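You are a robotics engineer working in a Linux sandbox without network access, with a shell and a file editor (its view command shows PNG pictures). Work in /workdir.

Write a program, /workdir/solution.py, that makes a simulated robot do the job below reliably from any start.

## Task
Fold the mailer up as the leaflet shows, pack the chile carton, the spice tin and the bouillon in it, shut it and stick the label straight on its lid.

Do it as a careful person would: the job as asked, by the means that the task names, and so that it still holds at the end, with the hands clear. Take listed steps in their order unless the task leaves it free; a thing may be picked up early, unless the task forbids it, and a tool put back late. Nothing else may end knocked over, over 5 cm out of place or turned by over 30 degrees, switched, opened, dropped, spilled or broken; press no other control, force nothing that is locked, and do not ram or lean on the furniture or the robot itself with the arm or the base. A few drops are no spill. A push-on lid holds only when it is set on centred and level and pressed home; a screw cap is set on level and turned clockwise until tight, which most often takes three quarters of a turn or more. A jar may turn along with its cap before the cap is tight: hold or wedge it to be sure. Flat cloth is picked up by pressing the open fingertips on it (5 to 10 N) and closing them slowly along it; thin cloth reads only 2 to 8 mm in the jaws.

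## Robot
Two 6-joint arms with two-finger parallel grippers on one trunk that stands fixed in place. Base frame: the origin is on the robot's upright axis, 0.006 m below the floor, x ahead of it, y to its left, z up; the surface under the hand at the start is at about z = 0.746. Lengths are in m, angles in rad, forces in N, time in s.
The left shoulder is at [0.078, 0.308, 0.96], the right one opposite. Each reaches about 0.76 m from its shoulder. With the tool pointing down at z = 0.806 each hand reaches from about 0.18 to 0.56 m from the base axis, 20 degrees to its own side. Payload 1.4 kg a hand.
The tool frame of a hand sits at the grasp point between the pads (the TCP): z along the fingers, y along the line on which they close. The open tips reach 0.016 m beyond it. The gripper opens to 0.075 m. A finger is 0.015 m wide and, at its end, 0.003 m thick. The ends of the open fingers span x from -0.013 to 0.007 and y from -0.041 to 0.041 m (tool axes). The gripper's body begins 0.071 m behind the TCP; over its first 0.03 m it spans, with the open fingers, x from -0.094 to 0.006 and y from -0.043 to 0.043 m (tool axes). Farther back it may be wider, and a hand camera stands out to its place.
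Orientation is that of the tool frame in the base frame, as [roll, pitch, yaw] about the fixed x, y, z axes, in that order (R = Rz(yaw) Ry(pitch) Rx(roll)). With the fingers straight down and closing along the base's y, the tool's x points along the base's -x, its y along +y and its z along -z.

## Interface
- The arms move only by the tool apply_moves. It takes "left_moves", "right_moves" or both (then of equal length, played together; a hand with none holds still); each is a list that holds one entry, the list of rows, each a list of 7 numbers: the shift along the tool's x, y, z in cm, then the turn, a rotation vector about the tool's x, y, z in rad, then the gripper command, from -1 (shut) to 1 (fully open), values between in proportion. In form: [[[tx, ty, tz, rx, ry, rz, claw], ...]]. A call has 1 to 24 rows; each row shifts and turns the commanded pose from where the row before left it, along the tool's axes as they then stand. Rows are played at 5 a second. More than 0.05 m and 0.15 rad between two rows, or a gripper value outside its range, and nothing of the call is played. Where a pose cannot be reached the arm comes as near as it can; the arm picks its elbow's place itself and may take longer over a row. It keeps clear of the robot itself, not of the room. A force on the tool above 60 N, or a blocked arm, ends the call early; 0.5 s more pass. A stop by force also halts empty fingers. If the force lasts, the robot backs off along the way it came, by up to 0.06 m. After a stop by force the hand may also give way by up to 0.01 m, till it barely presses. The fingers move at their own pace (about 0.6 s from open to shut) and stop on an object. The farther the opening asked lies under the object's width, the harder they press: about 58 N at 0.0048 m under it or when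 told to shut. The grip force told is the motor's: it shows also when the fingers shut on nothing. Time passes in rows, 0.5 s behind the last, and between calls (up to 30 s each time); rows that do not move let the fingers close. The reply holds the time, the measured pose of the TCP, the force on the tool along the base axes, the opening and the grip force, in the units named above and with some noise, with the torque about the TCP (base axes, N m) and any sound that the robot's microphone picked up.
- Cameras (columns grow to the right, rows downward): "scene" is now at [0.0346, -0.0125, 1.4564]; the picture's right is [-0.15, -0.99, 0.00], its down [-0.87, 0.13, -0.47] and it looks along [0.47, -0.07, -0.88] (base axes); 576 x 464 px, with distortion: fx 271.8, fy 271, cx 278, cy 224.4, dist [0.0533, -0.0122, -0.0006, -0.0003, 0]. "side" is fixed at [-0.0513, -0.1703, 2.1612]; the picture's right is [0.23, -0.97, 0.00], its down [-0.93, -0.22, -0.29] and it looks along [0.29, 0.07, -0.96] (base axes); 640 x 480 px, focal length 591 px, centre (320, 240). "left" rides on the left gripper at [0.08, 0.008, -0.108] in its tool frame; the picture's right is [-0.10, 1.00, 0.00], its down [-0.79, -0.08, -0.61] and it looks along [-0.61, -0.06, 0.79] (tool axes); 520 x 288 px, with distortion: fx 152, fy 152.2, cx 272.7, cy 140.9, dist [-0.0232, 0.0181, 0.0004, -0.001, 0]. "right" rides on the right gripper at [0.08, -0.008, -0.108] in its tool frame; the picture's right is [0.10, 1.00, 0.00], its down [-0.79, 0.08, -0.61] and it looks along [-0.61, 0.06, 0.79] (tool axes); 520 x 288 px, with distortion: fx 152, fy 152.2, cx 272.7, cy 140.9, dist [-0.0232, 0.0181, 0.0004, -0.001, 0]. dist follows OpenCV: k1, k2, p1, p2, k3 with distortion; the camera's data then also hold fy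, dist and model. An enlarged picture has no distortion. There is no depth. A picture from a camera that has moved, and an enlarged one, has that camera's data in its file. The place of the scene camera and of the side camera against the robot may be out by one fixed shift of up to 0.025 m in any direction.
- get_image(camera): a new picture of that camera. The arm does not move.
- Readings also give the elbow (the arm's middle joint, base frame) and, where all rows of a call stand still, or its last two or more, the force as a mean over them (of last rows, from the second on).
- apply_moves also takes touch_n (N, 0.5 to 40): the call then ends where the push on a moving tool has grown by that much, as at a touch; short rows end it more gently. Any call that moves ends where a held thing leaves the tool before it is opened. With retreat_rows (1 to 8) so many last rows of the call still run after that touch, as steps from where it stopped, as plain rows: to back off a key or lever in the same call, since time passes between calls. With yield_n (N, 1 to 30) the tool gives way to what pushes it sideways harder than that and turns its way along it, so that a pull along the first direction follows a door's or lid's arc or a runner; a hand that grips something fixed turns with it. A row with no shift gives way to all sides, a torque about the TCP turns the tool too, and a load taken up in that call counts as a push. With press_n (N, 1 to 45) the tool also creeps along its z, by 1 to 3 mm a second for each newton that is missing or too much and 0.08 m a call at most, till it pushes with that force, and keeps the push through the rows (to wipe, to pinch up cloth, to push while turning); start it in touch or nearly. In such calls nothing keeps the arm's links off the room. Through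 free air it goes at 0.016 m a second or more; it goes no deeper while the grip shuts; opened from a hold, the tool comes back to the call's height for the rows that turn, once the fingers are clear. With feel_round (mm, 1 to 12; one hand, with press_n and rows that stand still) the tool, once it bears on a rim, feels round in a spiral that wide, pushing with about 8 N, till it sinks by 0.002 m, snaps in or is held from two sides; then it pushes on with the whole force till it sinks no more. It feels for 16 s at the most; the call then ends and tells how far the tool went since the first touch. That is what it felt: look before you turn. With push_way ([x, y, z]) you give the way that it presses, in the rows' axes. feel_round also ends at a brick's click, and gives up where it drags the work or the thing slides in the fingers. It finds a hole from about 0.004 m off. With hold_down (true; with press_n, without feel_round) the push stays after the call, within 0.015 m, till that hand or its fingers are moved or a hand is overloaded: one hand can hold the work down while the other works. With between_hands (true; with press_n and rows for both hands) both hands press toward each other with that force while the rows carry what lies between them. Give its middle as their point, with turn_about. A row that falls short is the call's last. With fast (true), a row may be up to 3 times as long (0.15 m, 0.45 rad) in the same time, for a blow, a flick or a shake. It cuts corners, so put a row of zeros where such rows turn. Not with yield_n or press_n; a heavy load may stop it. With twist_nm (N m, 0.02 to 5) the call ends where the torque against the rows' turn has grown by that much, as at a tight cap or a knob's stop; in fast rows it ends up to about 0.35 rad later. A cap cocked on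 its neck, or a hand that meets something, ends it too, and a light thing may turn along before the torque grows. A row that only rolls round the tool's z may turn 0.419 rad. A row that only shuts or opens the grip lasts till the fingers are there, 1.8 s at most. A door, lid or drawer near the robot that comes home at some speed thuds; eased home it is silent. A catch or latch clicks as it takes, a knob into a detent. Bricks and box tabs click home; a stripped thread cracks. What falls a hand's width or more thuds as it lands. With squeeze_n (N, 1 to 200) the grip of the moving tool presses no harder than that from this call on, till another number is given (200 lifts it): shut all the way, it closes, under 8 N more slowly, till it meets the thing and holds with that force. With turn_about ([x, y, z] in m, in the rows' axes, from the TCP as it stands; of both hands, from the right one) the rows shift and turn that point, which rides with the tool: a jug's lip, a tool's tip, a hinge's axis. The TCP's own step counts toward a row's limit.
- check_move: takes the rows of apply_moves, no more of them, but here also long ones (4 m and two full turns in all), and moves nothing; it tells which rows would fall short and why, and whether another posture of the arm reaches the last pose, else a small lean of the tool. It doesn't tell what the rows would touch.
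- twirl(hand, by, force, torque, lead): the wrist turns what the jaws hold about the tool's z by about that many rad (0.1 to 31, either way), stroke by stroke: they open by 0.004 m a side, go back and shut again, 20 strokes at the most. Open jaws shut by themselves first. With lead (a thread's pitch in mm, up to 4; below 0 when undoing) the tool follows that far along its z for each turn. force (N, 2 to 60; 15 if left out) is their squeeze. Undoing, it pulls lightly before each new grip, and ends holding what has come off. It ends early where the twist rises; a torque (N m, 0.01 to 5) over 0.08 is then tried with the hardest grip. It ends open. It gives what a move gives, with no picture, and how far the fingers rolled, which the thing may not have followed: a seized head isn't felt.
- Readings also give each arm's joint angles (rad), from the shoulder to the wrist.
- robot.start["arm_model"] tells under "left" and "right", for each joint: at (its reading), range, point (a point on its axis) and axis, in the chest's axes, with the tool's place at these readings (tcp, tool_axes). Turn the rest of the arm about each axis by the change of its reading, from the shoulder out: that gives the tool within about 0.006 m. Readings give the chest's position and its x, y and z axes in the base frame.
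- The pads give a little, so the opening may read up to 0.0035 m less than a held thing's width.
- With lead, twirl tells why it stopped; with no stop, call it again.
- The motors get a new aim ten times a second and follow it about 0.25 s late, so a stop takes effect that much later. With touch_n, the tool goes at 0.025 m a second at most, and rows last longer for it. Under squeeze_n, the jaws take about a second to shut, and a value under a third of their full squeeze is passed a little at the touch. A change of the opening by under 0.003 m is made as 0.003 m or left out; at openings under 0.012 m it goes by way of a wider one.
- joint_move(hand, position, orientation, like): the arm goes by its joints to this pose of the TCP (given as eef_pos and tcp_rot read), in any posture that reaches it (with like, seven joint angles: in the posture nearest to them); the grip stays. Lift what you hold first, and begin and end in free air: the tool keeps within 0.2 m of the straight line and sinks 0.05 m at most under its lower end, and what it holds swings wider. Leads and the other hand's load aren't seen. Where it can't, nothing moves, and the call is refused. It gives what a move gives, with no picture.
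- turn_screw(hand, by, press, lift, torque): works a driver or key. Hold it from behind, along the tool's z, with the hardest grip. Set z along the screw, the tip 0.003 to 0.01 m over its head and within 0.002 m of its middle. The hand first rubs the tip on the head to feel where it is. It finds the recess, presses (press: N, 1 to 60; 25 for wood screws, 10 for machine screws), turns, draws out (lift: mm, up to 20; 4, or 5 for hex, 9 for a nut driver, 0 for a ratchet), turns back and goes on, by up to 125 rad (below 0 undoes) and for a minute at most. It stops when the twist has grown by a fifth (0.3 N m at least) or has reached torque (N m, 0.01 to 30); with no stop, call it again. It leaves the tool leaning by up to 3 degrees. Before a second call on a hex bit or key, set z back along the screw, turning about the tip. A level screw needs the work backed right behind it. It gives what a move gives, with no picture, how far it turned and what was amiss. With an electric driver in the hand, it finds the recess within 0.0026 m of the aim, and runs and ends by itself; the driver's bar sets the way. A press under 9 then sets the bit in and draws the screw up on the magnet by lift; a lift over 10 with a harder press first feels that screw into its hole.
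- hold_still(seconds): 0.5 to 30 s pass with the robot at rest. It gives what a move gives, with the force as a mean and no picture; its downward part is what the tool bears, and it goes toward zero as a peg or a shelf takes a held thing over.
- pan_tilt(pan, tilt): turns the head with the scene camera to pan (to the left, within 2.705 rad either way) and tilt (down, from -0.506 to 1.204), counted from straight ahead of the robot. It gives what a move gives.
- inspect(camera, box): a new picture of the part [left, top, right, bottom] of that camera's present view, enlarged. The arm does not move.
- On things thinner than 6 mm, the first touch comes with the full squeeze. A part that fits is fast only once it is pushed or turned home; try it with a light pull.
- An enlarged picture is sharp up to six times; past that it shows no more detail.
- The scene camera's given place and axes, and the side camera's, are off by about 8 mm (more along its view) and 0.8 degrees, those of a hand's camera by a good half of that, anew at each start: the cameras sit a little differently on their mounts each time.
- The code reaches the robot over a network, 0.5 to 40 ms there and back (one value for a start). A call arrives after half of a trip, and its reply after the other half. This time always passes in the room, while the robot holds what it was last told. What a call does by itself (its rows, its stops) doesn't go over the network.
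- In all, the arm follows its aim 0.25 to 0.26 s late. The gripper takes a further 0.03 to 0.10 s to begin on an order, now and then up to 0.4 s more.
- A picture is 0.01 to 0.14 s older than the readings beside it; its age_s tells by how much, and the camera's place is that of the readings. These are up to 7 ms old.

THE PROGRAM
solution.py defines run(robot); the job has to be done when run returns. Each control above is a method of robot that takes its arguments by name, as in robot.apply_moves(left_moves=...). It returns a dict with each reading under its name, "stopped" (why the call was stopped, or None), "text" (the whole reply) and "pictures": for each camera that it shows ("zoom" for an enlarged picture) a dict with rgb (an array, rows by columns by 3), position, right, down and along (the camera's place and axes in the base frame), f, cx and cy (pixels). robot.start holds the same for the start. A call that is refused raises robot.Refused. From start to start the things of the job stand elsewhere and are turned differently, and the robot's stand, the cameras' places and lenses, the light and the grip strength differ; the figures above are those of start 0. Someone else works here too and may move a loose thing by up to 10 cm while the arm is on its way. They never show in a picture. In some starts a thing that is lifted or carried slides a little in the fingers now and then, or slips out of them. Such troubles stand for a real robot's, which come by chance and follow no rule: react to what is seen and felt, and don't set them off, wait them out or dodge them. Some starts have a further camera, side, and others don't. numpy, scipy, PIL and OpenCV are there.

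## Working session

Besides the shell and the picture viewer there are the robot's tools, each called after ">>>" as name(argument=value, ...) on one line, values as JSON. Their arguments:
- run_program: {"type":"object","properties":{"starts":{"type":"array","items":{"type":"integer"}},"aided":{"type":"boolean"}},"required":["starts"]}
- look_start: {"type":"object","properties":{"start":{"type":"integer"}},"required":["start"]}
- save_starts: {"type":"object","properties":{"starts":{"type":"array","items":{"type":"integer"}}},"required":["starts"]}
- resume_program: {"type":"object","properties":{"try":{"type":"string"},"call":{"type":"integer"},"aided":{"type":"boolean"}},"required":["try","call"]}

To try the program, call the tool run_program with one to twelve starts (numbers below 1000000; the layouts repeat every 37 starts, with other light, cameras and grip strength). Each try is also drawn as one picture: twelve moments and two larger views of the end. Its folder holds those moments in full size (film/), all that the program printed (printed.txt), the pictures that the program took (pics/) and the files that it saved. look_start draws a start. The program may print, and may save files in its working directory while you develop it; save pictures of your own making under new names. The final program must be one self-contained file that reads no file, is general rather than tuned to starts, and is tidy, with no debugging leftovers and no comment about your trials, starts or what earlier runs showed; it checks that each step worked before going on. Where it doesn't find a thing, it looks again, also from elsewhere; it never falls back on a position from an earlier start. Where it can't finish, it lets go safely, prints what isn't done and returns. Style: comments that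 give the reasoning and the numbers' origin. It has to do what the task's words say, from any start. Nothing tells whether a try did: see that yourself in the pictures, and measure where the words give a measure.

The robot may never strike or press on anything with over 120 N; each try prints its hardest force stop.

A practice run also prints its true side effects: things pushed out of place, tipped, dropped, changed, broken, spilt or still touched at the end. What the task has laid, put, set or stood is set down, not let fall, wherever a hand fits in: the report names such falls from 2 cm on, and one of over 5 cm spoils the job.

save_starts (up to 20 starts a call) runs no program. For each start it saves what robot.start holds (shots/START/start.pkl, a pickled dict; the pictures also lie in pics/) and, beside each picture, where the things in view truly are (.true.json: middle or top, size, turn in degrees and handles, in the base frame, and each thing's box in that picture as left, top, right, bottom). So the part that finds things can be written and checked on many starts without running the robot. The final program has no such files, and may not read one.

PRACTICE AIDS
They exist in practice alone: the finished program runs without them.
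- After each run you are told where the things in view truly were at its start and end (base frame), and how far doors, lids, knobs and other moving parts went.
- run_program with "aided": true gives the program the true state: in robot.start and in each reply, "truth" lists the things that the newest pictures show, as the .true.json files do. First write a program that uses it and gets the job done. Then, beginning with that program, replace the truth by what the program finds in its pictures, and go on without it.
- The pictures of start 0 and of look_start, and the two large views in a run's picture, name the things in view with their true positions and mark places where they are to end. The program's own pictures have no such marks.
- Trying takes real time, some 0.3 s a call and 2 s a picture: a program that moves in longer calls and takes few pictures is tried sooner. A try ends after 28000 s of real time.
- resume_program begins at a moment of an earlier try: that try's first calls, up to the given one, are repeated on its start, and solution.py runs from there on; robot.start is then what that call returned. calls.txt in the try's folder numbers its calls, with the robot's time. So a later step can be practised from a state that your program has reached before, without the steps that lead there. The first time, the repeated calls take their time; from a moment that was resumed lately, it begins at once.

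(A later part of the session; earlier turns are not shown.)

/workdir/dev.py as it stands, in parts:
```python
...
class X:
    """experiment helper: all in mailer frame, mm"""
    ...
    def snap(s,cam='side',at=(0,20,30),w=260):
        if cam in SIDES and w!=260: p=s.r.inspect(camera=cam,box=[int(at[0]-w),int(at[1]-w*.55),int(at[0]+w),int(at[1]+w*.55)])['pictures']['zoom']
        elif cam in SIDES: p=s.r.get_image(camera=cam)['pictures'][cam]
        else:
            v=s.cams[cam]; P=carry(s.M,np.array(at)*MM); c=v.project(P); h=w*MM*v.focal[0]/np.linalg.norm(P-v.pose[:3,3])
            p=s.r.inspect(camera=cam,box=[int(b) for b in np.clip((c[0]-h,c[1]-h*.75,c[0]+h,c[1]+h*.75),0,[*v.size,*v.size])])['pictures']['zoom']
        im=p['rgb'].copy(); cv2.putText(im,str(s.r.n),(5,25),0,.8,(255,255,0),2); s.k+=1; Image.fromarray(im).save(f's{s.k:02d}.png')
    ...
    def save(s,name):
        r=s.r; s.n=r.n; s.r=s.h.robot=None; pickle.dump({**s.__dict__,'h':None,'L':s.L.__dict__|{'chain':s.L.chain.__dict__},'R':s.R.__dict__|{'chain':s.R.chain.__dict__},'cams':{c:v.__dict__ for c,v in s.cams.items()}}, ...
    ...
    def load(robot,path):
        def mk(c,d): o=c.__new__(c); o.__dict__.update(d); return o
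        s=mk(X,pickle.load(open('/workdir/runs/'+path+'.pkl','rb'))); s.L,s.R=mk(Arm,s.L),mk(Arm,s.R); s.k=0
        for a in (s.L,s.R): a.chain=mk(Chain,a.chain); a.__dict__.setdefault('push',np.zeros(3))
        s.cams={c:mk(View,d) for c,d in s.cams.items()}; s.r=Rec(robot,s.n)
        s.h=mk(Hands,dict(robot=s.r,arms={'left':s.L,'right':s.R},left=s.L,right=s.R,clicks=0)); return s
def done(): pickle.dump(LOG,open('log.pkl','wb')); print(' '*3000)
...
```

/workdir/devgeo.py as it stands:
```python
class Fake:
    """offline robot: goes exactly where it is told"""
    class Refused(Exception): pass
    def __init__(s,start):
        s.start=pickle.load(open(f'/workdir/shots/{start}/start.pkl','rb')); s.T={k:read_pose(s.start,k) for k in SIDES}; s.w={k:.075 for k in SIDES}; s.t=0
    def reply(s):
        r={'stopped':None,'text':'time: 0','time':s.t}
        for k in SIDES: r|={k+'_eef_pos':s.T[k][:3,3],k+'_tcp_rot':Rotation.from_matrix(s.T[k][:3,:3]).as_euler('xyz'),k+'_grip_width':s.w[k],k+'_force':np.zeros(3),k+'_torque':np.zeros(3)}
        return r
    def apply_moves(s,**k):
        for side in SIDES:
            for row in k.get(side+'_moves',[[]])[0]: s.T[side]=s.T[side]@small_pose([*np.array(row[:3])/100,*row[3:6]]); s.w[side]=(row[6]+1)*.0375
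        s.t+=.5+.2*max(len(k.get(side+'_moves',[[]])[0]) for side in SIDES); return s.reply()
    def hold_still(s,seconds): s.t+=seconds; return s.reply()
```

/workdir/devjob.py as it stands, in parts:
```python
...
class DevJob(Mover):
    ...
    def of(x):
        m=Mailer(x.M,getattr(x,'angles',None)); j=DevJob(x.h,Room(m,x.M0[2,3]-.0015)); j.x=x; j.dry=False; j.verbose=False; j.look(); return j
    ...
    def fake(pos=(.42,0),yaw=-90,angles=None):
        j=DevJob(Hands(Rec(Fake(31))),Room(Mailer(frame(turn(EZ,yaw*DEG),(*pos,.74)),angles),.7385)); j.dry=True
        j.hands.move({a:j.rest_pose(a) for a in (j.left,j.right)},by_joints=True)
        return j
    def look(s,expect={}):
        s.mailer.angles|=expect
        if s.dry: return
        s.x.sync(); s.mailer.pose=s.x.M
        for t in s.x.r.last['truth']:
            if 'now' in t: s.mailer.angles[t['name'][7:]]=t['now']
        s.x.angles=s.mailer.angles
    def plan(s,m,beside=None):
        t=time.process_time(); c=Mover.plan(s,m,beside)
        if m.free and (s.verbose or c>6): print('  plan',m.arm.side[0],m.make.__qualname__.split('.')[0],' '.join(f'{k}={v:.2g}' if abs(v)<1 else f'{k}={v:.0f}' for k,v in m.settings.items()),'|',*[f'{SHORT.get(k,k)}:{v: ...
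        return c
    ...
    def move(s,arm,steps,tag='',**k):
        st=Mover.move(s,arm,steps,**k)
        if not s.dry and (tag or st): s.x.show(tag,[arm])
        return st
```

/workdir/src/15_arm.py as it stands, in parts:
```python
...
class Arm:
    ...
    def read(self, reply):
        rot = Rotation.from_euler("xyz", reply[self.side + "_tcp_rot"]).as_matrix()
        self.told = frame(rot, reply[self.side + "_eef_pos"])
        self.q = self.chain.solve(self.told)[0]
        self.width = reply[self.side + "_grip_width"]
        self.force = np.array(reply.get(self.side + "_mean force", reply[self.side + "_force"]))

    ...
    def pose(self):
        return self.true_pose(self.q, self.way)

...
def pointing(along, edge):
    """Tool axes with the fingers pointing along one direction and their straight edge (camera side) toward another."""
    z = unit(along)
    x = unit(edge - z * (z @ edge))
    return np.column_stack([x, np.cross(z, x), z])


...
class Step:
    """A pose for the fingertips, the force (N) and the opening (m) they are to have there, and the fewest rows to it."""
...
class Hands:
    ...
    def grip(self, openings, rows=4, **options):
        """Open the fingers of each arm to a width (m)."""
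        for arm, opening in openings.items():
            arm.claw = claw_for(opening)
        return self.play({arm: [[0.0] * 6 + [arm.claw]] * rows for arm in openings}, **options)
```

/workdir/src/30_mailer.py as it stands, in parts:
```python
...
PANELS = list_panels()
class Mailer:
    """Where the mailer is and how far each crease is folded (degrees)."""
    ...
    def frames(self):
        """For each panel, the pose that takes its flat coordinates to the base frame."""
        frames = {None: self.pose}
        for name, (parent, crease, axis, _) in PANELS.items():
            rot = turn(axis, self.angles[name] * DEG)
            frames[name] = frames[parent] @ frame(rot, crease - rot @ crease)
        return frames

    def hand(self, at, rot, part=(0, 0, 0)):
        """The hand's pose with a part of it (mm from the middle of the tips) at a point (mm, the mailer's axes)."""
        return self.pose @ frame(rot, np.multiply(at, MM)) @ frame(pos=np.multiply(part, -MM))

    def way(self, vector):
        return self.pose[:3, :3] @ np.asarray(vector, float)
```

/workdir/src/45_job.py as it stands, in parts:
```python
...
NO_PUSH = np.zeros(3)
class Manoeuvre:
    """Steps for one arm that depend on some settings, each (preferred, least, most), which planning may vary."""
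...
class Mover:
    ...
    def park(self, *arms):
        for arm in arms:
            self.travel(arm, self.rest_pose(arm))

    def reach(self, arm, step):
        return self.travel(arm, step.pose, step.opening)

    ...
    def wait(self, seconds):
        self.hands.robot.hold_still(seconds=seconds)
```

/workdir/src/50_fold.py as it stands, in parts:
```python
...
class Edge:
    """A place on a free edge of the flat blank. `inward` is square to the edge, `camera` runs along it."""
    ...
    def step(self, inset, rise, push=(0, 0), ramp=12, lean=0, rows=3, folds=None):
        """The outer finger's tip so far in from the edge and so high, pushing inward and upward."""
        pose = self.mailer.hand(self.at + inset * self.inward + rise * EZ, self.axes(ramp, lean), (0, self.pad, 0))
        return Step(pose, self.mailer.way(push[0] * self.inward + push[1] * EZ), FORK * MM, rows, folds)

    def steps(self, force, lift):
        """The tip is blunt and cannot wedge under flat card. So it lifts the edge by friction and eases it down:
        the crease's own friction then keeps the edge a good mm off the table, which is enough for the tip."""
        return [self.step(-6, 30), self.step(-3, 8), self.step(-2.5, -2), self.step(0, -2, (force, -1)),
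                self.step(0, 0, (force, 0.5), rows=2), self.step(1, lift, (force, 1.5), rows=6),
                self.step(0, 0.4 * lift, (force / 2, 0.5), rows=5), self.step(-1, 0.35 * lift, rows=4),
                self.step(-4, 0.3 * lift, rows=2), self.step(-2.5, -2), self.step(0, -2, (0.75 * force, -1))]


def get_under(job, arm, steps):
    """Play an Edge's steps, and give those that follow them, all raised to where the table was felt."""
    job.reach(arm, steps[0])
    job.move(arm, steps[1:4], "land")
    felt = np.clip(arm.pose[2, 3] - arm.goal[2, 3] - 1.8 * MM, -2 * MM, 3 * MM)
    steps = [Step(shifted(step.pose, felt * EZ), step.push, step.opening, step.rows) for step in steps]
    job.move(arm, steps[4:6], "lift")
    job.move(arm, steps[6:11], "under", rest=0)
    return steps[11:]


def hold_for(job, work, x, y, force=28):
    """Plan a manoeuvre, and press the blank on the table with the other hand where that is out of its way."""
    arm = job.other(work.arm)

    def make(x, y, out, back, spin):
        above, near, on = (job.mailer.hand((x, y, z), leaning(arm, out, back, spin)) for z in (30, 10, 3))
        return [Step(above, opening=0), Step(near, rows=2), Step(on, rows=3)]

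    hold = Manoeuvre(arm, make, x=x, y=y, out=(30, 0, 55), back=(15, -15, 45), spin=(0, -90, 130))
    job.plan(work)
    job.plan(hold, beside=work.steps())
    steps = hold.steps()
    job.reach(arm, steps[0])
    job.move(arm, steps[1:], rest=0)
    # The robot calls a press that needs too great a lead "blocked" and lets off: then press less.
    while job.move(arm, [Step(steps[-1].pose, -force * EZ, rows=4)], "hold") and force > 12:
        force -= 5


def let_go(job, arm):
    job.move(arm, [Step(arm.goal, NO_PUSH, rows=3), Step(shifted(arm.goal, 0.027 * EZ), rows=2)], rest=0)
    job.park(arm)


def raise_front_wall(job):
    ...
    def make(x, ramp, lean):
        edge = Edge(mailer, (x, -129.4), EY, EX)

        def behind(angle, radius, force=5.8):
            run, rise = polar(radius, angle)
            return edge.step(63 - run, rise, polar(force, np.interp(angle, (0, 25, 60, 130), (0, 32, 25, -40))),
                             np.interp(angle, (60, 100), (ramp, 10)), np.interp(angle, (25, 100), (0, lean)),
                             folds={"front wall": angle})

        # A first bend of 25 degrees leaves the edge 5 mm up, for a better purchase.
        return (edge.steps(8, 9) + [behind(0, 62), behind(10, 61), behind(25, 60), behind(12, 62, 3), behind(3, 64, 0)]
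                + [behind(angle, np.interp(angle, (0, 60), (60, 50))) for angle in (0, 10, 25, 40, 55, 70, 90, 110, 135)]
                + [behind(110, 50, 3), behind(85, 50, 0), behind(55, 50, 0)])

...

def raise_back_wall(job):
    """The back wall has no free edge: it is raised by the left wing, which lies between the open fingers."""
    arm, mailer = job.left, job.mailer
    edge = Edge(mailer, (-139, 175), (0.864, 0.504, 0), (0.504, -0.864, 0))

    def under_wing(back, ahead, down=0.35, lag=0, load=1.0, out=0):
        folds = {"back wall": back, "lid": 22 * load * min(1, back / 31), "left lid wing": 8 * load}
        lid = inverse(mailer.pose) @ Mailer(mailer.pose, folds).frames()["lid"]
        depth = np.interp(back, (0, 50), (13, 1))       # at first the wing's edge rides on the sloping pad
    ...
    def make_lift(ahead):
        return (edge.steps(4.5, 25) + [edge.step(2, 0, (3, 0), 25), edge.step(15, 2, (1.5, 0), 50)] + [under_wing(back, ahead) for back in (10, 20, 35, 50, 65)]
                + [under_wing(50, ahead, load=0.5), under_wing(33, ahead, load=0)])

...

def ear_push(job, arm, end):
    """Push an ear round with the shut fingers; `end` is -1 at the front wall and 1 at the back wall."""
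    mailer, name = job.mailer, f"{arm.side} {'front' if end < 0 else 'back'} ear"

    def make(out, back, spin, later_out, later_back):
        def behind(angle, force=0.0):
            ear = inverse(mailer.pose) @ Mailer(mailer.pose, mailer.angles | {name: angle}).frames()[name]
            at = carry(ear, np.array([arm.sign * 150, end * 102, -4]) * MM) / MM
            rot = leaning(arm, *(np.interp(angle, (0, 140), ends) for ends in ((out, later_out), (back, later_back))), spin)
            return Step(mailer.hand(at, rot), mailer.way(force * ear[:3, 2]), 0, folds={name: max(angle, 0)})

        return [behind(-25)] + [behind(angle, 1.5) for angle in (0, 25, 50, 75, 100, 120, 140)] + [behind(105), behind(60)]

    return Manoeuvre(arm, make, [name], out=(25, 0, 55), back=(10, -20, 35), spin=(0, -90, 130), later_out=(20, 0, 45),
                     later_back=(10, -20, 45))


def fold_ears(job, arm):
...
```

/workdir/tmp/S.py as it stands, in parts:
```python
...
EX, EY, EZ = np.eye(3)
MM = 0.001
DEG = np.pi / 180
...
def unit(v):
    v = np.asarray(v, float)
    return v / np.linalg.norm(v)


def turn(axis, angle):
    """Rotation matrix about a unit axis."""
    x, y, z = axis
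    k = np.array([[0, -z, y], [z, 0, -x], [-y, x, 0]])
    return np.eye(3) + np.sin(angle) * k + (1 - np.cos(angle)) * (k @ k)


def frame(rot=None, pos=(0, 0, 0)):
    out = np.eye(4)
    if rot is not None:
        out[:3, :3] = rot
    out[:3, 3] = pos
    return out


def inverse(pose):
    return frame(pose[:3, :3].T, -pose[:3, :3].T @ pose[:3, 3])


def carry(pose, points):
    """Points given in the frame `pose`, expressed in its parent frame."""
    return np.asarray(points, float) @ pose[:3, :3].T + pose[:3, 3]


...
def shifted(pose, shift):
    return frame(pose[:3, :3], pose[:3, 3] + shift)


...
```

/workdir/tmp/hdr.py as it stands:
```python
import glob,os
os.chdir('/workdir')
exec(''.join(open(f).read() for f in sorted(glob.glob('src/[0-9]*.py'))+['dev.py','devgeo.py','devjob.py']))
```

>>> resume_program(try="031_start31", call=93, aided=true)

```text
start 31: the program ran to its end; ended at 236 s after 24 calls; force stops 0; side effects: none; picture: runs/032_start31/film.png
truly, at the start (base frame, m): mailer middle [0.431, -0.006, 0.738], turned -78.0 degrees; chile carton middle [0.421, 0.431, 0.745], turned -58.0 degrees; mailer inside top [0.435, -0.005, 0.739], turned -78.0 degrees; spice tin middle [0.374, 0.313, 0.745], turned -20.0 degrees; bouillon middle [0.228, -0.37, 0.744], turned -90.0 degrees; label middle [0.389, -0.405, 0.811], turned -94.0 degrees; mailer right front ear middle [0.362, -0.152, 0.738], turned to -0.0 degrees (shut 90.0, open 0.0); mailer right outer wall middle [0.458, -0.138, 0.738], turned to 0.0 degrees (shut 90.0, open 0.0); mailer right wall top middle [0.465, -0.172, 0.738], turned to 0.0 degrees (shut 90.0, open 0.0); mailer right inner wall middle [0.472, -0.206, 0.738], turned to 0.0 degrees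 (shut 90.0, open 0.0); mailer front wall middle [0.335, -0.025, 0.738], turned to 0.0 degrees (shut 90.0, open 0.0); mailer left front ear middle [0.31, 0.102, 0.738], turned to -0.0 degrees (shut 90.0, open 0.0); mailer left wall top middle [0.397, 0.161, 0.738], turned to 0.0 degrees (shut 90.0, open 0.0); mailer left inner wall middle [0.39, 0.194, 0.738], turned to 0.0 degrees (shut 90.0, open 0.0); mailer left outer wall middle [0.404, 0.126, 0.738], turned to 0.0 degrees (shut 90.0, open 0.0); mailer right back ear middle [0.552, -0.114, 0.738], turned to 0.0 degrees (shut 90.0, open 0.0)
truly, at the end (base frame, m): mailer middle [0.431, -0.005, 0.738], turned -78.0 degrees; chile carton middle [0.421, 0.431, 0.745], turned -58.0 degrees; mailer inside top [0.435, -0.005, 0.739], turned -78.0 degrees; spice tin middle [0.374, 0.313, 0.745], turned -20.0 degrees; bouillon middle [0.228, -0.37, 0.744], turned -90.0 degrees; label middle [0.389, -0.405, 0.811], turned -94.0 degrees; label feeder middle [0.422, -0.408, 0.774], turned -94.0 degrees; mailer left inner wall middle [0.391, 0.195, 0.738], turned to -0.0 degrees (shut 90.0, open 0.0); mailer left wall top middle [0.397, 0.161, 0.738], turned to -0.0 degrees (shut 90.0, open 0.0); mailer right front ear middle [0.387, -0.147, 0.768], turned to -0.9 degrees (shut 90.0, open 0.0); mailer left front ear middle [0.335, 0.107, 0.768], turned to -0.9 degrees (shut 90.0, open 0.0); mailer left outer wall middle [0.404, 0.127, 0.738], turned to 0.0 degrees (shut 90.0, open 0.0); mailer right inner wall middle [0.472, -0.206, 0.738], turned to 0.0 degrees (shut 90.0, open 0.0); mailer right wall top middle [0.465, -0.172, 0.738], turned to 0.4 degrees (shut 90.0, open 0.0); mailer left back ear middle [0.5, 0.141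, 0.738], turned to 0.0 degrees (shut 90.0, open 0.0); mailer right outer wall middle [0.458, -0.138, 0.738], turned to -0.0 degrees (shut 90.0, open 0.0)
truly, parts that move: mailer right front ear turns from 90 (shut) to 0 (open) degrees: -0 at the start, -9.2 to -0 on the way, -0.9 at the end; mailer right outer wall turns from 90 (shut) to 0 (open) degrees: 0 at the start, 0 to 0 on the way, -0 at the end; mailer right wall top turns from 90 (shut) to 0 (open) degrees: 0 at the start, 0 to 0.4 on the way, 0.4 at the end; mailer right inner wall turns from 90 (shut) to 0 (open) degrees: 0 at the start, 0 to 0 on the way, 0 at the end; mailer front wall turns from 90 (shut) to 0 (open) degrees: 0 at the start, 0 to 139.3 on the way, 80.3 at the end; mailer left front ear turns from 90 (shut) to 0 (open) degrees: -0 at the start, -9.2 to -0 on the way, -0.9 at the end; mailer left wall top turns from 90 (shut) to 0 (open) degrees: 0 at the start, 0 to 0 on the way, -0 at the end; mailer left inner wall turns from 90 (shut) to 0 (open) degrees: 0 at the start, 0 to 0 on the way, -0 at the end
```

```bash
cd /workdir && W=170 ./last 2 | head -70
```

```text
runs/032_start31
97 hold r[0 0 3] e[ 6.7 -13.1 -10.5] F[ 4 -6 34] M[431, -6, 738]/-78/0 F80 Lfe-0.9 Rfe-0.9
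99 land l[-125 183 2] e[2.3 3.5 4. ] F[-5 -8 2] M[431, -6, 738]/-78/0 F80 Lfe-0.9 Rfe-0.9
100 lift l[-124 184 31] e[23.7 17.7 15.2] F[ 0 0 -1] M[431, -6, 738]/-78/0 F80 Lfe-0.9 Rfe-0.9
101 under l[-125 183 4] e[12.5 8. 6.5] F[-2 -3 2] M[431, -6, 738]/-78/0 F80 Lfe-0.9 Rfe-0.9
102 in l[-117 188 17] e[ 0.4 -1.4 0.8] F[0 0 2] M[431, -6, 738]/-78/0 F80 Lfe-0.9 Rfe-0.9
103 up l[-115 82 145] e[ 2.6 -15.1 -5.2] F[1 3 0] M[431, -6, 738]/-78/0 F80 Lfe-0.9 Rfe-0.9
104 down l[-112 179 87] e[ 1.4 -2.6 0.7] F[ 0 -3 1] M[431, -6, 738]/-78/0 F80 Lfe-0.9 Rfe-0.9
109 hold r[145 0 3] e[ 3.2 -4.4 -8.9] F[ 2 -3 33] M[431, -6, 738]/-78/0 F80 Rfe-0.9
111 over l[-130 -65 68] e[ -8.6 -14.9 -13.5] F[-1 0 1] M[431, -6, 738]/-78/0 F80 Lfe-0.9 Rfe-0.9
113 off l[-159 85 169] e[2.3 2.1 2.4] F[ 1 1 -1] M[431, -5, 738]/-78/0 F80 Rfe-0.9
CHECKPOINT back 117
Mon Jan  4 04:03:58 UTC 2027
```

```bash
cd /workdir && python3 - <<'E'
s=open('src/50_fold.py').read()
a=s.index('def get_under'); b=s.index('def hold_for')
s=s[:a]+'''def moved(steps, shift):
    return [Step(shifted(step.pose, shift), step.push, step.opening, step.rows) for step in steps]


def get_under(job, arm, steps):
    """Play an Edge's steps, and give those that follow them, all raised to where the table was felt."""
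    job.reach(arm, steps[0])
    job.move(arm, steps[1:4], "land")
    # Going on from where the tip has stuck leaves no force along the edge, which would make it slide off.
    stuck = arm.pose[:3, 3] - arm.goal[:3, 3] - 1.8 * MM * EZ
    job.move(arm, moved(steps[4:6], stuck), "lift")
    felt = np.clip(stuck[2], -2 * MM, 1.5 * MM) * EZ
    job.move(arm, moved(steps[6:7], (stuck + felt) / 2) + moved(steps[7:11], felt), "under", rest=0)
    return moved(steps[11:], felt)


'''+s[b:]
s=s.replace('''    def steps(self, force, lift):''','''    def steps(self, force, lift, load):''').replace("self.step(1, lift, (force, 1.5), rows=6)","self.step(lift ** 2 / 200, lift, (force, load), rows=6)")
s=s.replace("edge.steps(8, 9)","edge.steps(8.5, 9, 1.5)").replace("edge.steps(4.5, 25)","edge.steps(5, 25, 0.8)")
open('src/50_fold.py','w').write(s)
E
cat > exp/f5.py <<'E'
def run(robot):
    x=X.load(robot,'031_start31/front'); j=DevJob.of(x); L=x.L; m=j.mailer
    x.snap(at=(-150,100,0),w=150)
    es=[(Edge(m,(-139,175),(0.864,0.504,0),(0.504,-0.864,0)),5,25),(Edge(m,(-234.7,0),EX,-EY),5,20),(Edge(m,(-123,152),(.764,.645,0),(.645,-.764,0)),5,25),(Edge(m,(-234.7,-8),EX,-EY),4,30),(Edge(m,(-146,198),EX,-EY),5,25),(Edge(m,(-234.7,8),EX,-EY),6,20)]
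    hold_for(j,Manoeuvre(L,lambda:es[0][0].steps(5,25,.8)+es[1][0].steps(5,25,.8),PANELS),(0,-40,50),(0,-25,25))
    for e,N,H in es:
        print('--',e.at,N,H)
        st=get_under(j,L,e.steps(N,H,.7)+[e.step(2,0,(3,0),25),e.step(15,2,(1.5,0),45)])
        j.move(L,st,'in')
        j.move(L,[e.step(-12,2,ramp=30),e.step(-12,30),e.step(12,30),e.step(12,0,(0,-4),0,rows=4),e.step(12,30)],'flat',rest=0); j.look()
    done()
E
./mk exp/f5.py
```

```text
(no output)
```

>>> resume_program(try="031_start31", call=93, aided=true)

```text
start 31: the program ran to its end; ended at 293 s after 41 calls; force stops 0; side effects: kit box is still touched; picture: runs/033_start31/film.png
truly, at the start (base frame, m): mailer middle [0.431, -0.006, 0.738], turned -78.0 degrees; chile carton middle [0.421, 0.431, 0.745], turned -58.0 degrees; mailer inside top [0.435, -0.005, 0.739], turned -78.0 degrees; spice tin middle [0.374, 0.313, 0.745], turned -20.0 degrees; bouillon middle [0.228, -0.37, 0.744], turned -90.0 degrees; label middle [0.389, -0.405, 0.811], turned -94.0 degrees; mailer right front ear middle [0.362, -0.152, 0.738], turned to -0.0 degrees (shut 90.0, open 0.0); mailer right outer wall middle [0.458, -0.138, 0.738], turned to 0.0 degrees (shut 90.0, open 0.0); mailer right wall top middle [0.465, -0.172, 0.738], turned to 0.0 degrees (shut 90.0, open 0.0); mailer right inner wall middle [0.472, -0.206, 0.738], turned to 0.0 degrees (shut 90.0, open 0.0); mailer front wall middle [0.335, -0.025, 0.738], turned to 0.0 degrees (shut 90.0, open 0.0); mailer left front ear middle [0.31, 0.102, 0.738], turned to -0.0 degrees (shut 90.0, open 0.0); mailer left wall top middle [0.397, 0.161, 0.738], turned to 0.0 degrees (shut 90.0, open 0.0); mailer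 left inner wall middle [0.39, 0.194, 0.738], turned to 0.0 degrees (shut 90.0, open 0.0); mailer left outer wall middle [0.404, 0.126, 0.738], turned to 0.0 degrees (shut 90.0, open 0.0); mailer right back ear middle [0.552, -0.114, 0.738], turned to 0.0 degrees (shut 90.0, open 0.0)
truly, at the end (base frame, m): mailer middle [0.432, -0.005, 0.738], turned -78.0 degrees; chile carton middle [0.421, 0.431, 0.745], turned -58.0 degrees; mailer inside top [0.435, -0.005, 0.739], turned -78.0 degrees; spice tin middle [0.374, 0.313, 0.745], turned -20.0 degrees; bouillon middle [0.228, -0.37, 0.744], turned -90.0 degrees; label middle [0.389, -0.405, 0.811], turned -94.0 degrees; mailer left inner wall middle [0.391, 0.195, 0.738], turned to 0.1 degrees (shut 90.0, open 0.0); mailer left wall top middle [0.398, 0.161, 0.738], turned to -0.1 degrees (shut 90.0, open 0.0); mailer front wall middle [0.361, -0.02, 0.769], turned to 80.3 degrees (shut 90.0, open 0.0); mailer left outer wall middle [0.405, 0.127, 0.738], turned to 0.0 degrees (shut 90.0, open 0.0); mailer back wall middle [0.528, 0.014, 0.738], turned to -0.0 degrees (shut 90.0, open 0.0); mailer left front ear middle [0.335, 0.107, 0.768], turned to -0.9 degrees (shut 90.0, open 0.0); mailer right outer wall middle [0.458, -0.138, 0.738], turned to 0.0 degrees (shut 90.0, open 0.0); mailer left back ear middle [0.5, 0.141, 0.738], turned to 0.0 degrees (shut 90.0, open 0.0); mailer right front ear middle [0.387, -0.147, 0.768], turned to -0.9 degrees (shut 90.0, open 0.0); mailer right back ear middle [0.552, -0.113, 0.738], turned to 0.0 degrees (shut 90.0, open 0.0)
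truly, parts that move: mailer right front ear turns from 90 (shut) to 0 (open) degrees: -0 at the start, -0.9 to -0 on the way, -0.9 at the end; mailer right outer wall turns from 90 (shut) to 0 (open) degrees: 0 at the start, 0 to 0 on the way, 0 at the end; mailer right wall top turns from 90 (shut) to 0 (open) degrees: 0 at the start, 0 to 0 on the way, -0 at the end; mailer right inner wall turns from 90 (shut) to 0 (open) degrees: 0 at the start, 0 to 0 on the way, -0 at the end; mailer front wall turns from 90 (shut) to 0 (open) degrees: 0 at the start, 0 to 80.3 on the way, 80.3 at the end; mailer left front ear turns from 90 (shut) to 0 (open) degrees: -0 at the start, -0.9 to -0 on the way, -0.9 at the end; mailer left wall top turns from 90 (shut) to 0 (open) degrees: 0 at the start, -0.1 to 11.9 on the way, -0.1 at the end; mailer left inner wall turns from 90 (shut) to 0 (open) degrees: 0 at the start, 0 to 11 on the way, 0.1 at the end
```

```bash
cd /workdir && W=170 ./last 2 | sed 's/M\[[^]]*\]\/-78\/0//; s/[LR]fe-0.9//g; s/ F80//' | head -70
```

```text
runs/033_start31
97 hold r[0 0 3] e[ 4.9 -9. -10. ] F[ 2 -3 30]   
-- [-139 175 0] 5 25
99 land l[-125 183 2] e[2.3 3.5 3.9] F[-6 -8 2]   
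100 lift l[-120 188 31] e[25.8 19.4 9.6] F[ 0 0 -2]   
101 under l[-125 183 3] e[13.4 10.5 8.9] F[-3 -5 1]   
102 in l[-116 189 16] e[3.4 3.7 4.8] F[ 1 3 -1]   
103 flat l[-114 189 34] e[-0.1 -2.7 -2.3] F[ 2 1 -1]   
-- [-234.7 0. 0. ] 5 20
105 land l[-218 0 2] e[ 1.9 -0.3 1.7] F[-7 -2 3]   
106 lift l[-214 0 23] e[ 0.3 -0.2 -0.5] F[-5 0 -2]   Lo1.9 Lt6.9 Li6.5 
107 under l[-218 0 1] e[ 2. -2.6 1.5] F[-6 -4 4]   Lt1.3 Li1.3 
108 in l[-208 0 14] e[-8.7 -1.7 -1.5] F[-5 0 5]   Lo1.9 Lt1.3 Li1.3 
109 flat l[-206 0 34] e[-1.6 0.3 -0.7] F[ 1 2 -1]   
-- [-123 152 0] 5 25
111 land l[-110 163 2] e[-1.5 5.1 2.8] F[-5 -7 1]   
112 lift l[-109 170 30] e[20.2 26.9 12.4] F[ 0 0 -2]   Lw0.8 
113 under l[-110 163 2] e[ 9.3 15.1 7.6] F[-3 -5 1]   
114 in l[-102 169 15] e[2. 5. 5.6] F[0 1 1]   
116 flat l[-101 170 34] e[-1.1 -3.6 -5.6] F[3 4 0]   
-- [-234.7 -8. 0. ] 4 30
118 land l[-218 -8 2] e[ 1.6 -0.4 1.5] F[-5 -2 4]   
119 lift l[-212 -8 33] e[ 1.1 -0.3 0.1] F[-4 0 -2]   Lo2.0 Lt12 Li11 
120 under l[-218 -8 1] e[-1.4 -2.7 1.4] F[-5 -3 4]   Lt1.0 Li1.1 
121 in l[-208 -8 14] e[-10.1 -1.2 -1.5] F[-6 0 6]   Lo1.6 Lt1.0 Li1.1 
122 flat l[-206 -8 34] e[-3.1 1.3 0.2] F[0 2 0]   
-- [-146 198 0] 5 25
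 travel l 328 
124 land l[-129 198 2] e[ 14.4 -23.4 3.9] F[-1 0 1]   
125 lift l[-112 175 31] e[ 23.1 -10.2 5. ] F[ 1 1 -1]   
126 under l[-129 198 3] e[ 8.2 -21.6 4.8] F[-1 0 3]   
127 in l[-119 198 16] e[ 5.7 -2. 4.8] F[ 1 3 -1]   
128 flat l[-117 198 34] e[-16.2 -26.5 -3.8] F[-1 0 -1]   
-- [-234.7 8. 0. ] 6 20
130 land l[-218 8 2] e[ 2.1 -0.4 1.6] F[-6 -3 3]   
131 lift l[-214 8 23] e[ 0.9 -0.1 0.8] F[-6 0 -1]   Lo1.9 Lt7.4 Li7.0 
132 under l[-218 8 1] e[ 2.1 -1.9 1.5] F[-6 -3 4]   Lt1.2 Li1.2 
133 in l[-208 8 14] e[-9.3 -1.3 -1.5] F[-4 0 4]   Lo1.8 Lt1.2 Li1.2 
134 flat l[-206 8 34] e[-3.7 0.7 -0.5] F[ 1 3 -1]   
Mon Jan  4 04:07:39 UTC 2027
```

```bash
cd /workdir && python3 - <<'E'
s=open('src/50_fold.py').read()
a=s.index('def raise_back_wall'); b=s.index('def ear_push')
s=s[:a]+'''def on_front_wall(mailer, arm, x, lean, radius=40, angle=None):
    """The pose of a hand that has the front wall between its fingers."""
    folds = {"front wall": mailer.angles["front wall"] if angle is None else angle}
    wall = Mailer(mailer.pose, folds).frames()["front wall"]
    rot = turn(EZ, arm.sign * lean * DEG) @ pointing(EY, arm.sign * EX)
    return wall @ frame(rot, np.array([arm.sign * x, -66.5 - radius, 0]) * MM)


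def raise_back_wall(job, place):
    """The back wall has no free edge, so it is raised by the lid's left wing. To let the left fingers under that,
    the right hand tips the blank up by its front wall, and meanwhile draws it to its next place."""
    arm, mailer = job.left, job.mailer

    def make_tip(x, lean):
        def at(pose, **more):
            return on_front_wall(Mailer(pose, mailer.angles), job.right, x, lean, **more)

        hinge = frame(pos=(0, -66.5 * MM, 0))
        tipped = hinge @ frame(turn(EX, 24 * DEG), 4 * MM * EZ) @ inverse(hinge)
        return [Step(at(mailer.pose, radius=85), opening=0.04), Step(at(mailer.pose), rows=3),
                Step(at(mailer.pose @ tipped), opening=0, rows=5), Step(at(place @ tipped)),
                Step(at(place), rows=5), Step(at(place, angle=108), -4 * EZ), Step(at(place), NO_PUSH, rows=5),
                Step(at(place), opening=0.04, rows=3), Step(at(place, radius=85))]

    def under_wing(back, ahead, down=0.5, load=1.0, out=0):
        folds = {"back wall": back, "lid": 22 * load * min(1, back / 31), "left lid wing": 8 * load}
        lid = inverse(mailer.pose) @ Mailer(mailer.pose, folds).frames()["lid"]
        depth = np.interp(back, (0, 50), (22, 6))       # at first the wing's edge rides on the sloping fingers
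        at = carry(lid, np.array([-120, 208, -depth]) * MM) / MM
        at[2] = max(at[2], 6)
        push = mailer.way(2.3 * load * min(1, back / 31) * lid[:3, 2])
        rot = pointing((0.88, ahead, -down * np.hypot(0.88, ahead) / 0.88), -EY)
        return Step(mailer.hand(at - out * unit((0.88, ahead, 0)), rot), push, 0, folds=folds)

    def make_lift(ahead):
        near = under_wing(0, ahead, out=45)
        return (moved([near], 0.03 * EZ) + [near] + [under_wing(back, ahead) for back in (0, 10, 20, 35, 50, 65)]
                + [under_wing(50, ahead, load=0.5), under_wing(33, ahead, load=0)])

    def make_fold(ahead, down):
        def at(back, **more):
            return under_wing(back, np.interp(back, (50, 110), (lift.settings["ahead"], ahead)),
                              np.interp(back, (50, 110), (0.5, down)), **more)

        return ([at(50, load=0.5)] + [at(back) for back in (65, 80, 95, 110, 125, 138)]
                + [at(120, load=0.7), at(105, load=0.4), at(90, load=0.2), at(74, load=0), at(74, load=0, out=50)])

    tip = Manoeuvre(job.right, make_tip, ["front wall"], x=(30, 25, 60), lean=(15, 0, 35))
    lift = Manoeuvre(arm, make_lift, ["left lid wing"], ahead=(0.1, -0.2, 0.5))
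    fold = Manoeuvre(arm, make_fold, ["left lid wing"], ahead=(-0.1, -0.4, 0.2), down=(0.35, 0.1, 0.7))
    job.look()
    job.plan(tip)
    tipping = tip.steps()
    job.reach(job.right, tipping[0])
    job.move(job.right, tipping[1:2], "at")
    job.hands.grip({job.right: 0}, rows=6, squeeze_n=30)
    job.move(job.right, tipping[2:4], "tipped")
    job.x.snap('scene')
    mailer.pose = place
    job.plan(lift)
    steps = lift.steps()
    job.reach(arm, steps[0])
    job.move(arm, steps[1:3], "in")
    job.x.snap('left')
    job.move(job.right, tipping[4:], "down")
    job.look()
    hold_for(job, lift, (0, -40, 50), (0, -25, 25), 20)
    steps = lift.steps()
    job.move(arm, steps[3:-2], "up", rest=0)
    job.move(arm, steps[-2:], "down")
    job.look({"back wall": 33})
    let_go(job, job.right)
    hold_for(job, fold, (138, 125, 160), (0, -30, 30), 30)
    job.look()
    job.plan(fold)
    steps = fold.steps()
    job.move(arm, steps[:-5], "over")
    job.x.snap('scene')
    job.wait(4)
    job.move(arm, steps[-5:], "off")
    job.look({"back wall": 78})
    job.park(arm)
    let_go(job, job.right)


'''+s[b:]
open('src/50_fold.py','w').write(s)
s=open('devjob.py').read()
s=s.replace("j.dry=True\n","j.dry=True; j.x=type('N',(),dict(snap=lambda *a,**k:None,save=lambda *a:None))()\n")
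open('devjob.py','w').write(s)
E
cat > tmp/t.py <<'E'
exec(open('/workdir/tmp/hdr.py').read())
for P in ((.38,0,-90),(.36,0.05,-85)):
    j=DevJob.fake((.431,-.006),-78,{'front wall':80})
    raise_back_wall(j,frame(turn(EZ,P[2]*DEG),(P[0],P[1],.74)))
E
python3 tmp/t.py | head -30
cat > exp/f1.py <<'E'
def run(robot):
    x=X.load(robot,'031_start31/front'); j=DevJob.of(x)
    x.snap(at=(-40,130,30),w=150)
    raise_back_wall(j,frame(turn(EZ,-90*DEG),(.38,0,x.M[2,3]))); x.snap(); x.save('back')
    if not j.mailer.angles['back wall']>50: return done()
    fold_ears(j,j.right); x.snap(); fold_ears(j,j.left); x.snap(); x.save('ears')
    done()
E
./mk exp/f1.py
```

```text
  plan r raise_back_wall x=30 lean=15 | plate:19 (3s)
  plan l raise_back_wall ahead=0.28 | (0s)
  plan l raise_back_wall ahead=0.28 | (0s)
  plan r hold_for x=0 y=0 out=30 back=15 spin=0 | (0s)
  plan l raise_back_wall ahead=-0.1 down=0.35 | (0s)
  plan r hold_for x=138 y=0 out=41 back=24 spin=0 | (2s)
  plan l raise_back_wall ahead=-0.1 down=0.35 | (0s)
  plan r raise_back_wall x=35 lean=16 | plate:29 (3s)
  plan l raise_back_wall ahead=0.28 | (0s)
  plan l raise_back_wall ahead=0.28 | (0s)
  plan r hold_for x=0 y=0 out=30 back=15 spin=0 | (0s)
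  plan l raise_back_wall ahead=-0.1 down=0.35 | (0s)
  plan r hold_for x=138 y=0 out=41 back=24 spin=0 | (2s)
  plan l raise_back_wall ahead=-0.1 down=0.35 | (0s)
```

```bash
cd /workdir && sed -i 's/frame(turn(EX, 24 \* DEG), 4 \* MM \* EZ)/frame(turn(EX, 19 * DEG), 20 * MM * EZ)/' src/50_fold.py && cat > tmp/t.py <<'E'
exec(open('/workdir/tmp/hdr.py').read())
for P in ((.41,0,-90),(.40,0.05,-85)):
    j=DevJob.fake((.431,-.006),-78,{'front wall':80})
    raise_back_wall(j,frame(turn(EZ,P[2]*DEG),(P[0],P[1],.74)))
E
python3 tmp/t.py | head -30; sed -i 's/(.38,0,x.M/(.405,0,x.M/' exp/f1.py; ./mk exp/f1.py
```

```text
  plan r raise_back_wall x=30 lean=15 | (0s)
  plan l raise_back_wall ahead=0.28 | (0s)
  plan l raise_back_wall ahead=0.28 | (0s)
  plan r hold_for x=0 y=0 out=30 back=15 spin=0 | (0s)
  plan l raise_back_wall ahead=-0.1 down=0.35 | (0s)
  plan r hold_for x=138 y=0 out=41 back=24 spin=0 | (2s)
  plan l raise_back_wall ahead=-0.1 down=0.35 | (0s)
  plan r raise_back_wall x=30 lean=15 | (0s)
  plan l raise_back_wall ahead=0.28 | (0s)
  plan l raise_back_wall ahead=0.28 | (0s)
  plan r hold_for x=0 y=0 out=30 back=15 spin=0 | (0s)
  plan l raise_back_wall ahead=-0.1 down=0.35 | (0s)
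  plan r hold_for x=138 y=0 out=41 back=24 spin=0 | (1s)
  plan l raise_back_wall ahead=-0.1 down=0.35 | (0s)
```

>>> resume_program(try="031_start31", call=93, aided=true)

```text
start 31: the program ran to its end; ended at 240 s after 29 calls; force stops 0; side effects: none; picture: runs/034_start31/film.png
truly, at the start (base frame, m): mailer middle [0.431, -0.006, 0.738], turned -78.0 degrees; chile carton middle [0.421, 0.431, 0.745], turned -58.0 degrees; mailer inside top [0.435, -0.005, 0.739], turned -78.0 degrees; spice tin middle [0.374, 0.313, 0.745], turned -20.0 degrees; bouillon middle [0.228, -0.37, 0.744], turned -90.0 degrees; label middle [0.389, -0.405, 0.811], turned -94.0 degrees; mailer right front ear middle [0.362, -0.152, 0.738], turned to -0.0 degrees (shut 90.0, open 0.0); mailer right outer wall middle [0.458, -0.138, 0.738], turned to 0.0 degrees (shut 90.0, open 0.0); mailer right wall top middle [0.465, -0.172, 0.738], turned to 0.0 degrees (shut 90.0, open 0.0); mailer right inner wall middle [0.472, -0.206, 0.738], turned to 0.0 degrees (shut 90.0, open 0.0); mailer front wall middle [0.335, -0.025, 0.738], turned to 0.0 degrees (shut 90.0, open 0.0); mailer left front ear middle [0.31, 0.102, 0.738], turned to -0.0 degrees (shut 90.0, open 0.0); mailer left wall top middle [0.397, 0.161, 0.738], turned to 0.0 degrees (shut 90.0, open 0.0); mailer left inner wall middle [0.39, 0.194, 0.738], turned to 0.0 degrees (shut 90.0, open 0.0); mailer left outer wall middle [0.404, 0.126, 0.738], turned to 0.0 degrees (shut 90.0, open 0.0); mailer right back ear middle [0.552, -0.114, 0.738], turned to 0.0 degrees (shut 90.0, open 0.0)
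truly, at the end (base frame, m): mailer middle [0.404, -0.015, 0.738], turned -93.0 degrees; chile carton middle [0.421, 0.431, 0.745], turned -58.0 degrees; mailer inside top [0.408, -0.015, 0.739], turned -93.0 degrees; spice tin middle [0.374, 0.313, 0.745], turned -20.0 degrees; bouillon middle [0.228, -0.37, 0.744], turned -90.0 degrees; label middle [0.389, -0.405, 0.811], turned -94.0 degrees; label feeder middle [0.422, -0.408, 0.774], turned -94.0 degrees; mailer right inner wall middle [0.394, -0.219, 0.738], turned to -0.0 degrees (shut 90.0, open 0.0); mailer left inner wall middle [0.414, 0.189, 0.739], turned to 0.0 degrees (shut 90.0, open 0.0); mailer right front ear middle [0.326, -0.141, 0.768], turned to -0.9 degrees (shut 90.0, open 0.0); mailer left front ear middle [0.339, 0.118, 0.768], turned to -0.9 degrees (shut 90.0, open 0.0); mailer right wall top middle [0.396, -0.185, 0.738], turned to 0.3 degrees (shut 90.0, open 0.0); mailer left wall top middle [0.413, 0.154, 0.738], turned to 0.0 degrees (shut 90.0, open 0.0); mailer right outer wall middle [0.398, -0.15, 0.738], turned to -0.0 degrees (shut 90.0, open 0.0); mailer left outer wall middle [0.411, 0.12, 0.738], turned to 0.3 degrees (shut 90.0, open 0.0); mailer right back ear middle [0.495, -0.15, 0.738], turned to 0.1 degrees (shut 90.0, open 0.0)
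truly, parts that move: mailer right front ear turns from 90 (shut) to 0 (open) degrees: -0 at the start, -0.9 to -0 on the way, -0.9 at the end; mailer right outer wall turns from 90 (shut) to 0 (open) degrees: 0 at the start, 0 to 0.1 on the way, -0 at the end; mailer right wall top turns from 90 (shut) to 0 (open) degrees: 0 at the start, 0 to 0.3 on the way, 0.3 at the end; mailer right inner wall turns from 90 (shut) to 0 (open) degrees: 0 at the start, 0 to 0 on the way, -0 at the end; mailer front wall turns from 90 (shut) to 0 (open) degrees: 0 at the start, 0 to 80.4 on the way, 80.3 at the end; mailer left front ear turns from 90 (shut) to 0 (open) degrees: -0 at the start, -0.9 to -0 on the way, -0.9 at the end; mailer left wall top turns from 90 (shut) to 0 (open) degrees: 0 at the start, 0 to 0 on the way, 0 at the end; mailer left inner wall turns from 90 (shut) to 0 (open) degrees: 0 at the start, 0 to 0 on the way, 0 at the end
```

```bash
cd /workdir && W=170 ./last 3 | sed 's/[LR]fe-0.9//g' | head -70
```

```text
runs/034_start31
96 at r[ 30 -73 39] e[-1.3 -2. -2.9] F[0 0 1] M[431, -6, 738]/-78/0 F80  
98 tipped r[ 10 -117 55] e[-1.4 -2.2 -5. ] F[ 2 -1 0] M[400, -12, 751]/-91/3 F60  
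101 in l[-63 204 6] e[ 1.7 -1. 2.5] F[-2 -5 2] M[401, -30, 749]/-95/3 F60 lid0.9  Lw0.9 
104 down r[ 12 -113 84] e[2. 2.9 0.8] F[ 1 0 -2] M[404, -15, 738]/-93/0 F80  Lw0.8 
107 hold r[0 0 3] e[ 5.8 -2.2 -4.8] F[ 7 -4 27] M[404, -15, 738]/-93/0 F80  Lw0.8 
108 up l[-120 103 135] e[ 1.6 -10.6 -4.3] F[-1 3 0] M[404, -15, 738]/-93/0 F80  
109 down l[-120 191 68] e[ 1.5 -1.5 2.2] F[ 0 -5 1] M[404, -15, 738]/-93/0 F80  Lw0.8 
114 hold r[138 0 3] e[ 1.6 -7.2 -8.4] F[ 3 -3 30] M[404, -15, 738]/-93/0 F80 Lw0.8 
115 over l[-120 -52 75] e[ -3.6 -6.1 -11. ] F[-1 1 1] M[404, -15, 738]/-93/0 F80  
118 off l[-170 104 134] e[-0.3 0.1 1.2] F[ 1 -4 1] M[404, -15, 738]/-93/0 F80 
CHECKPOINT back 122
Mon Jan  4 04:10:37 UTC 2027
```

View /workdir/tmp/a.png

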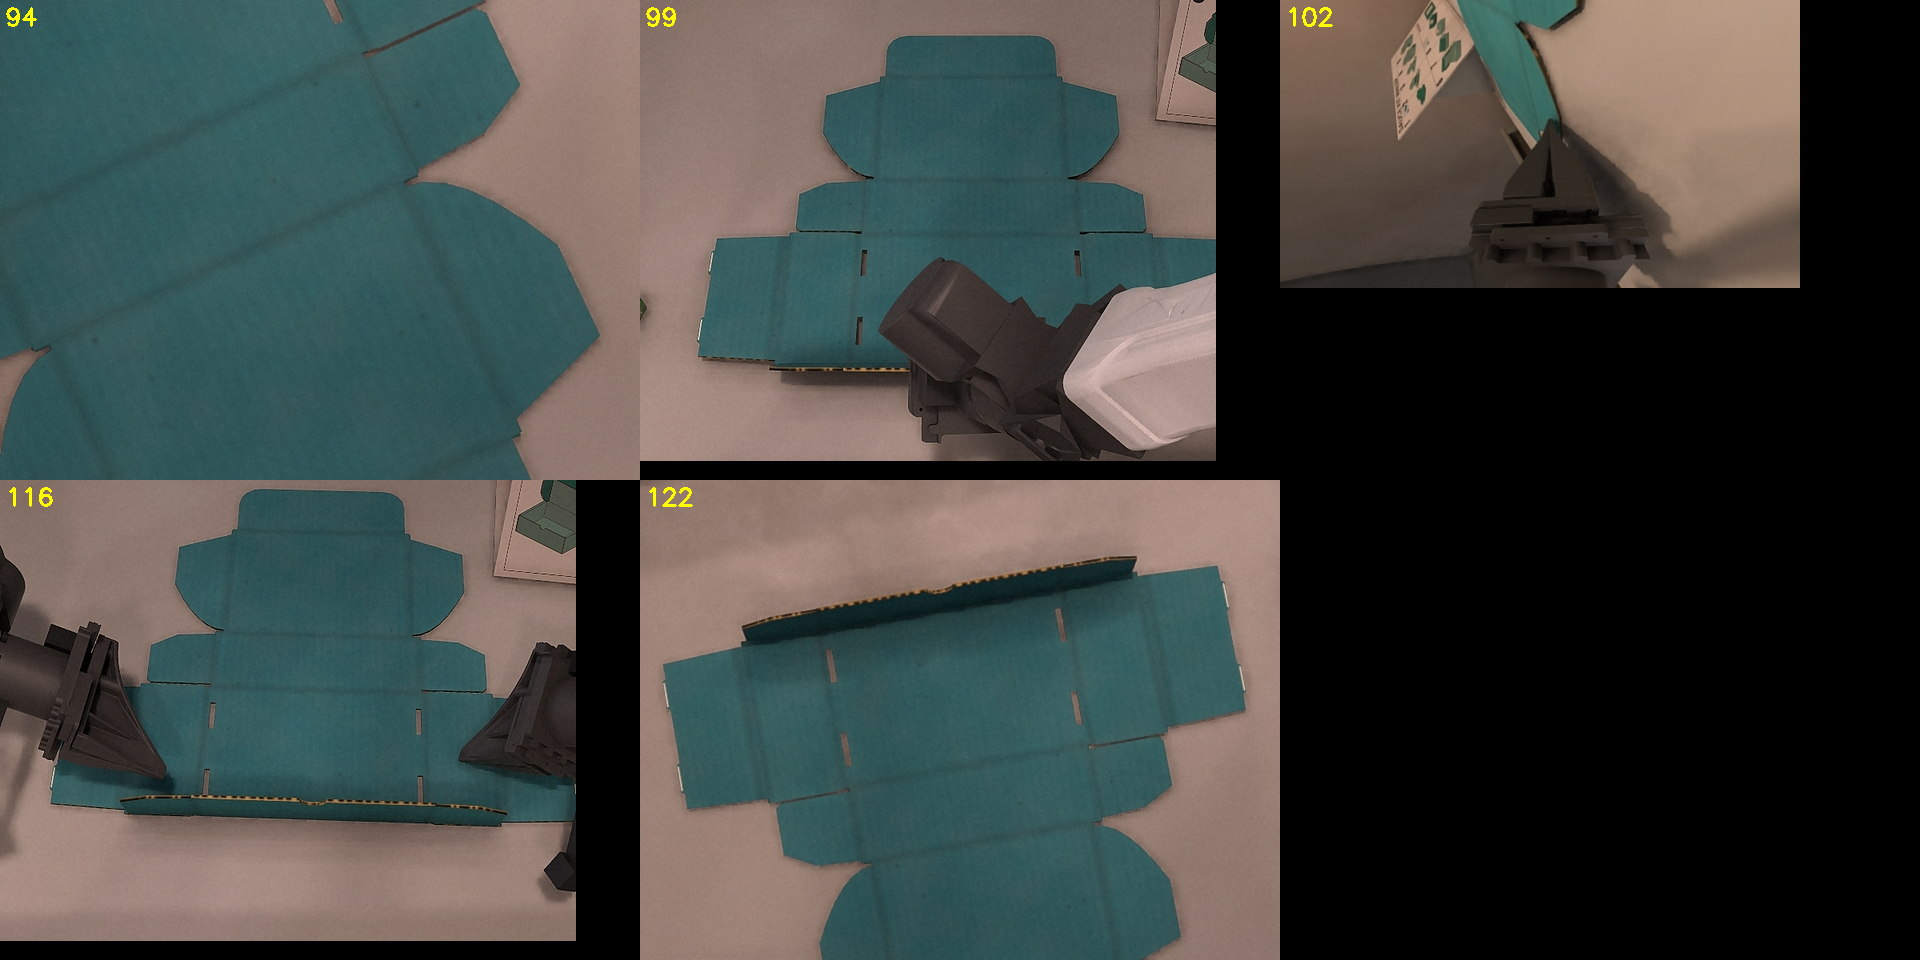

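```bash
cd /workdir && python3 - <<'E'
s=open('src/50_fold.py').read()
s=s.replace("hinge = frame(pos=(0, -66.5 * MM, 0))","hinge = frame(pos=(0.2, 0, 0))").replace("frame(turn(EX, 19 * DEG), 20 * MM * EZ)","frame(turn(EY, 11 * DEG))")
open('src/50_fold.py','w').write(s)
E
cat tmp/mont.py
./mk exp/f1.py
```

```text
import sys
from PIL import Image
out=sys.argv[1]; cols=int(sys.argv[2]); fs=sys.argv[3:]
ims=[Image.open(f).convert('RGB') for f in fs]
w=max(i.width for i in ims); h=max(i.height for i in ims)
rows=(len(ims)+cols-1)//cols
W=Image.new('RGB',(w*cols,h*rows))
for k,i in enumerate(ims): W.paste(i,(w*(k%cols),h*(k//cols)))
W.save(out)
```

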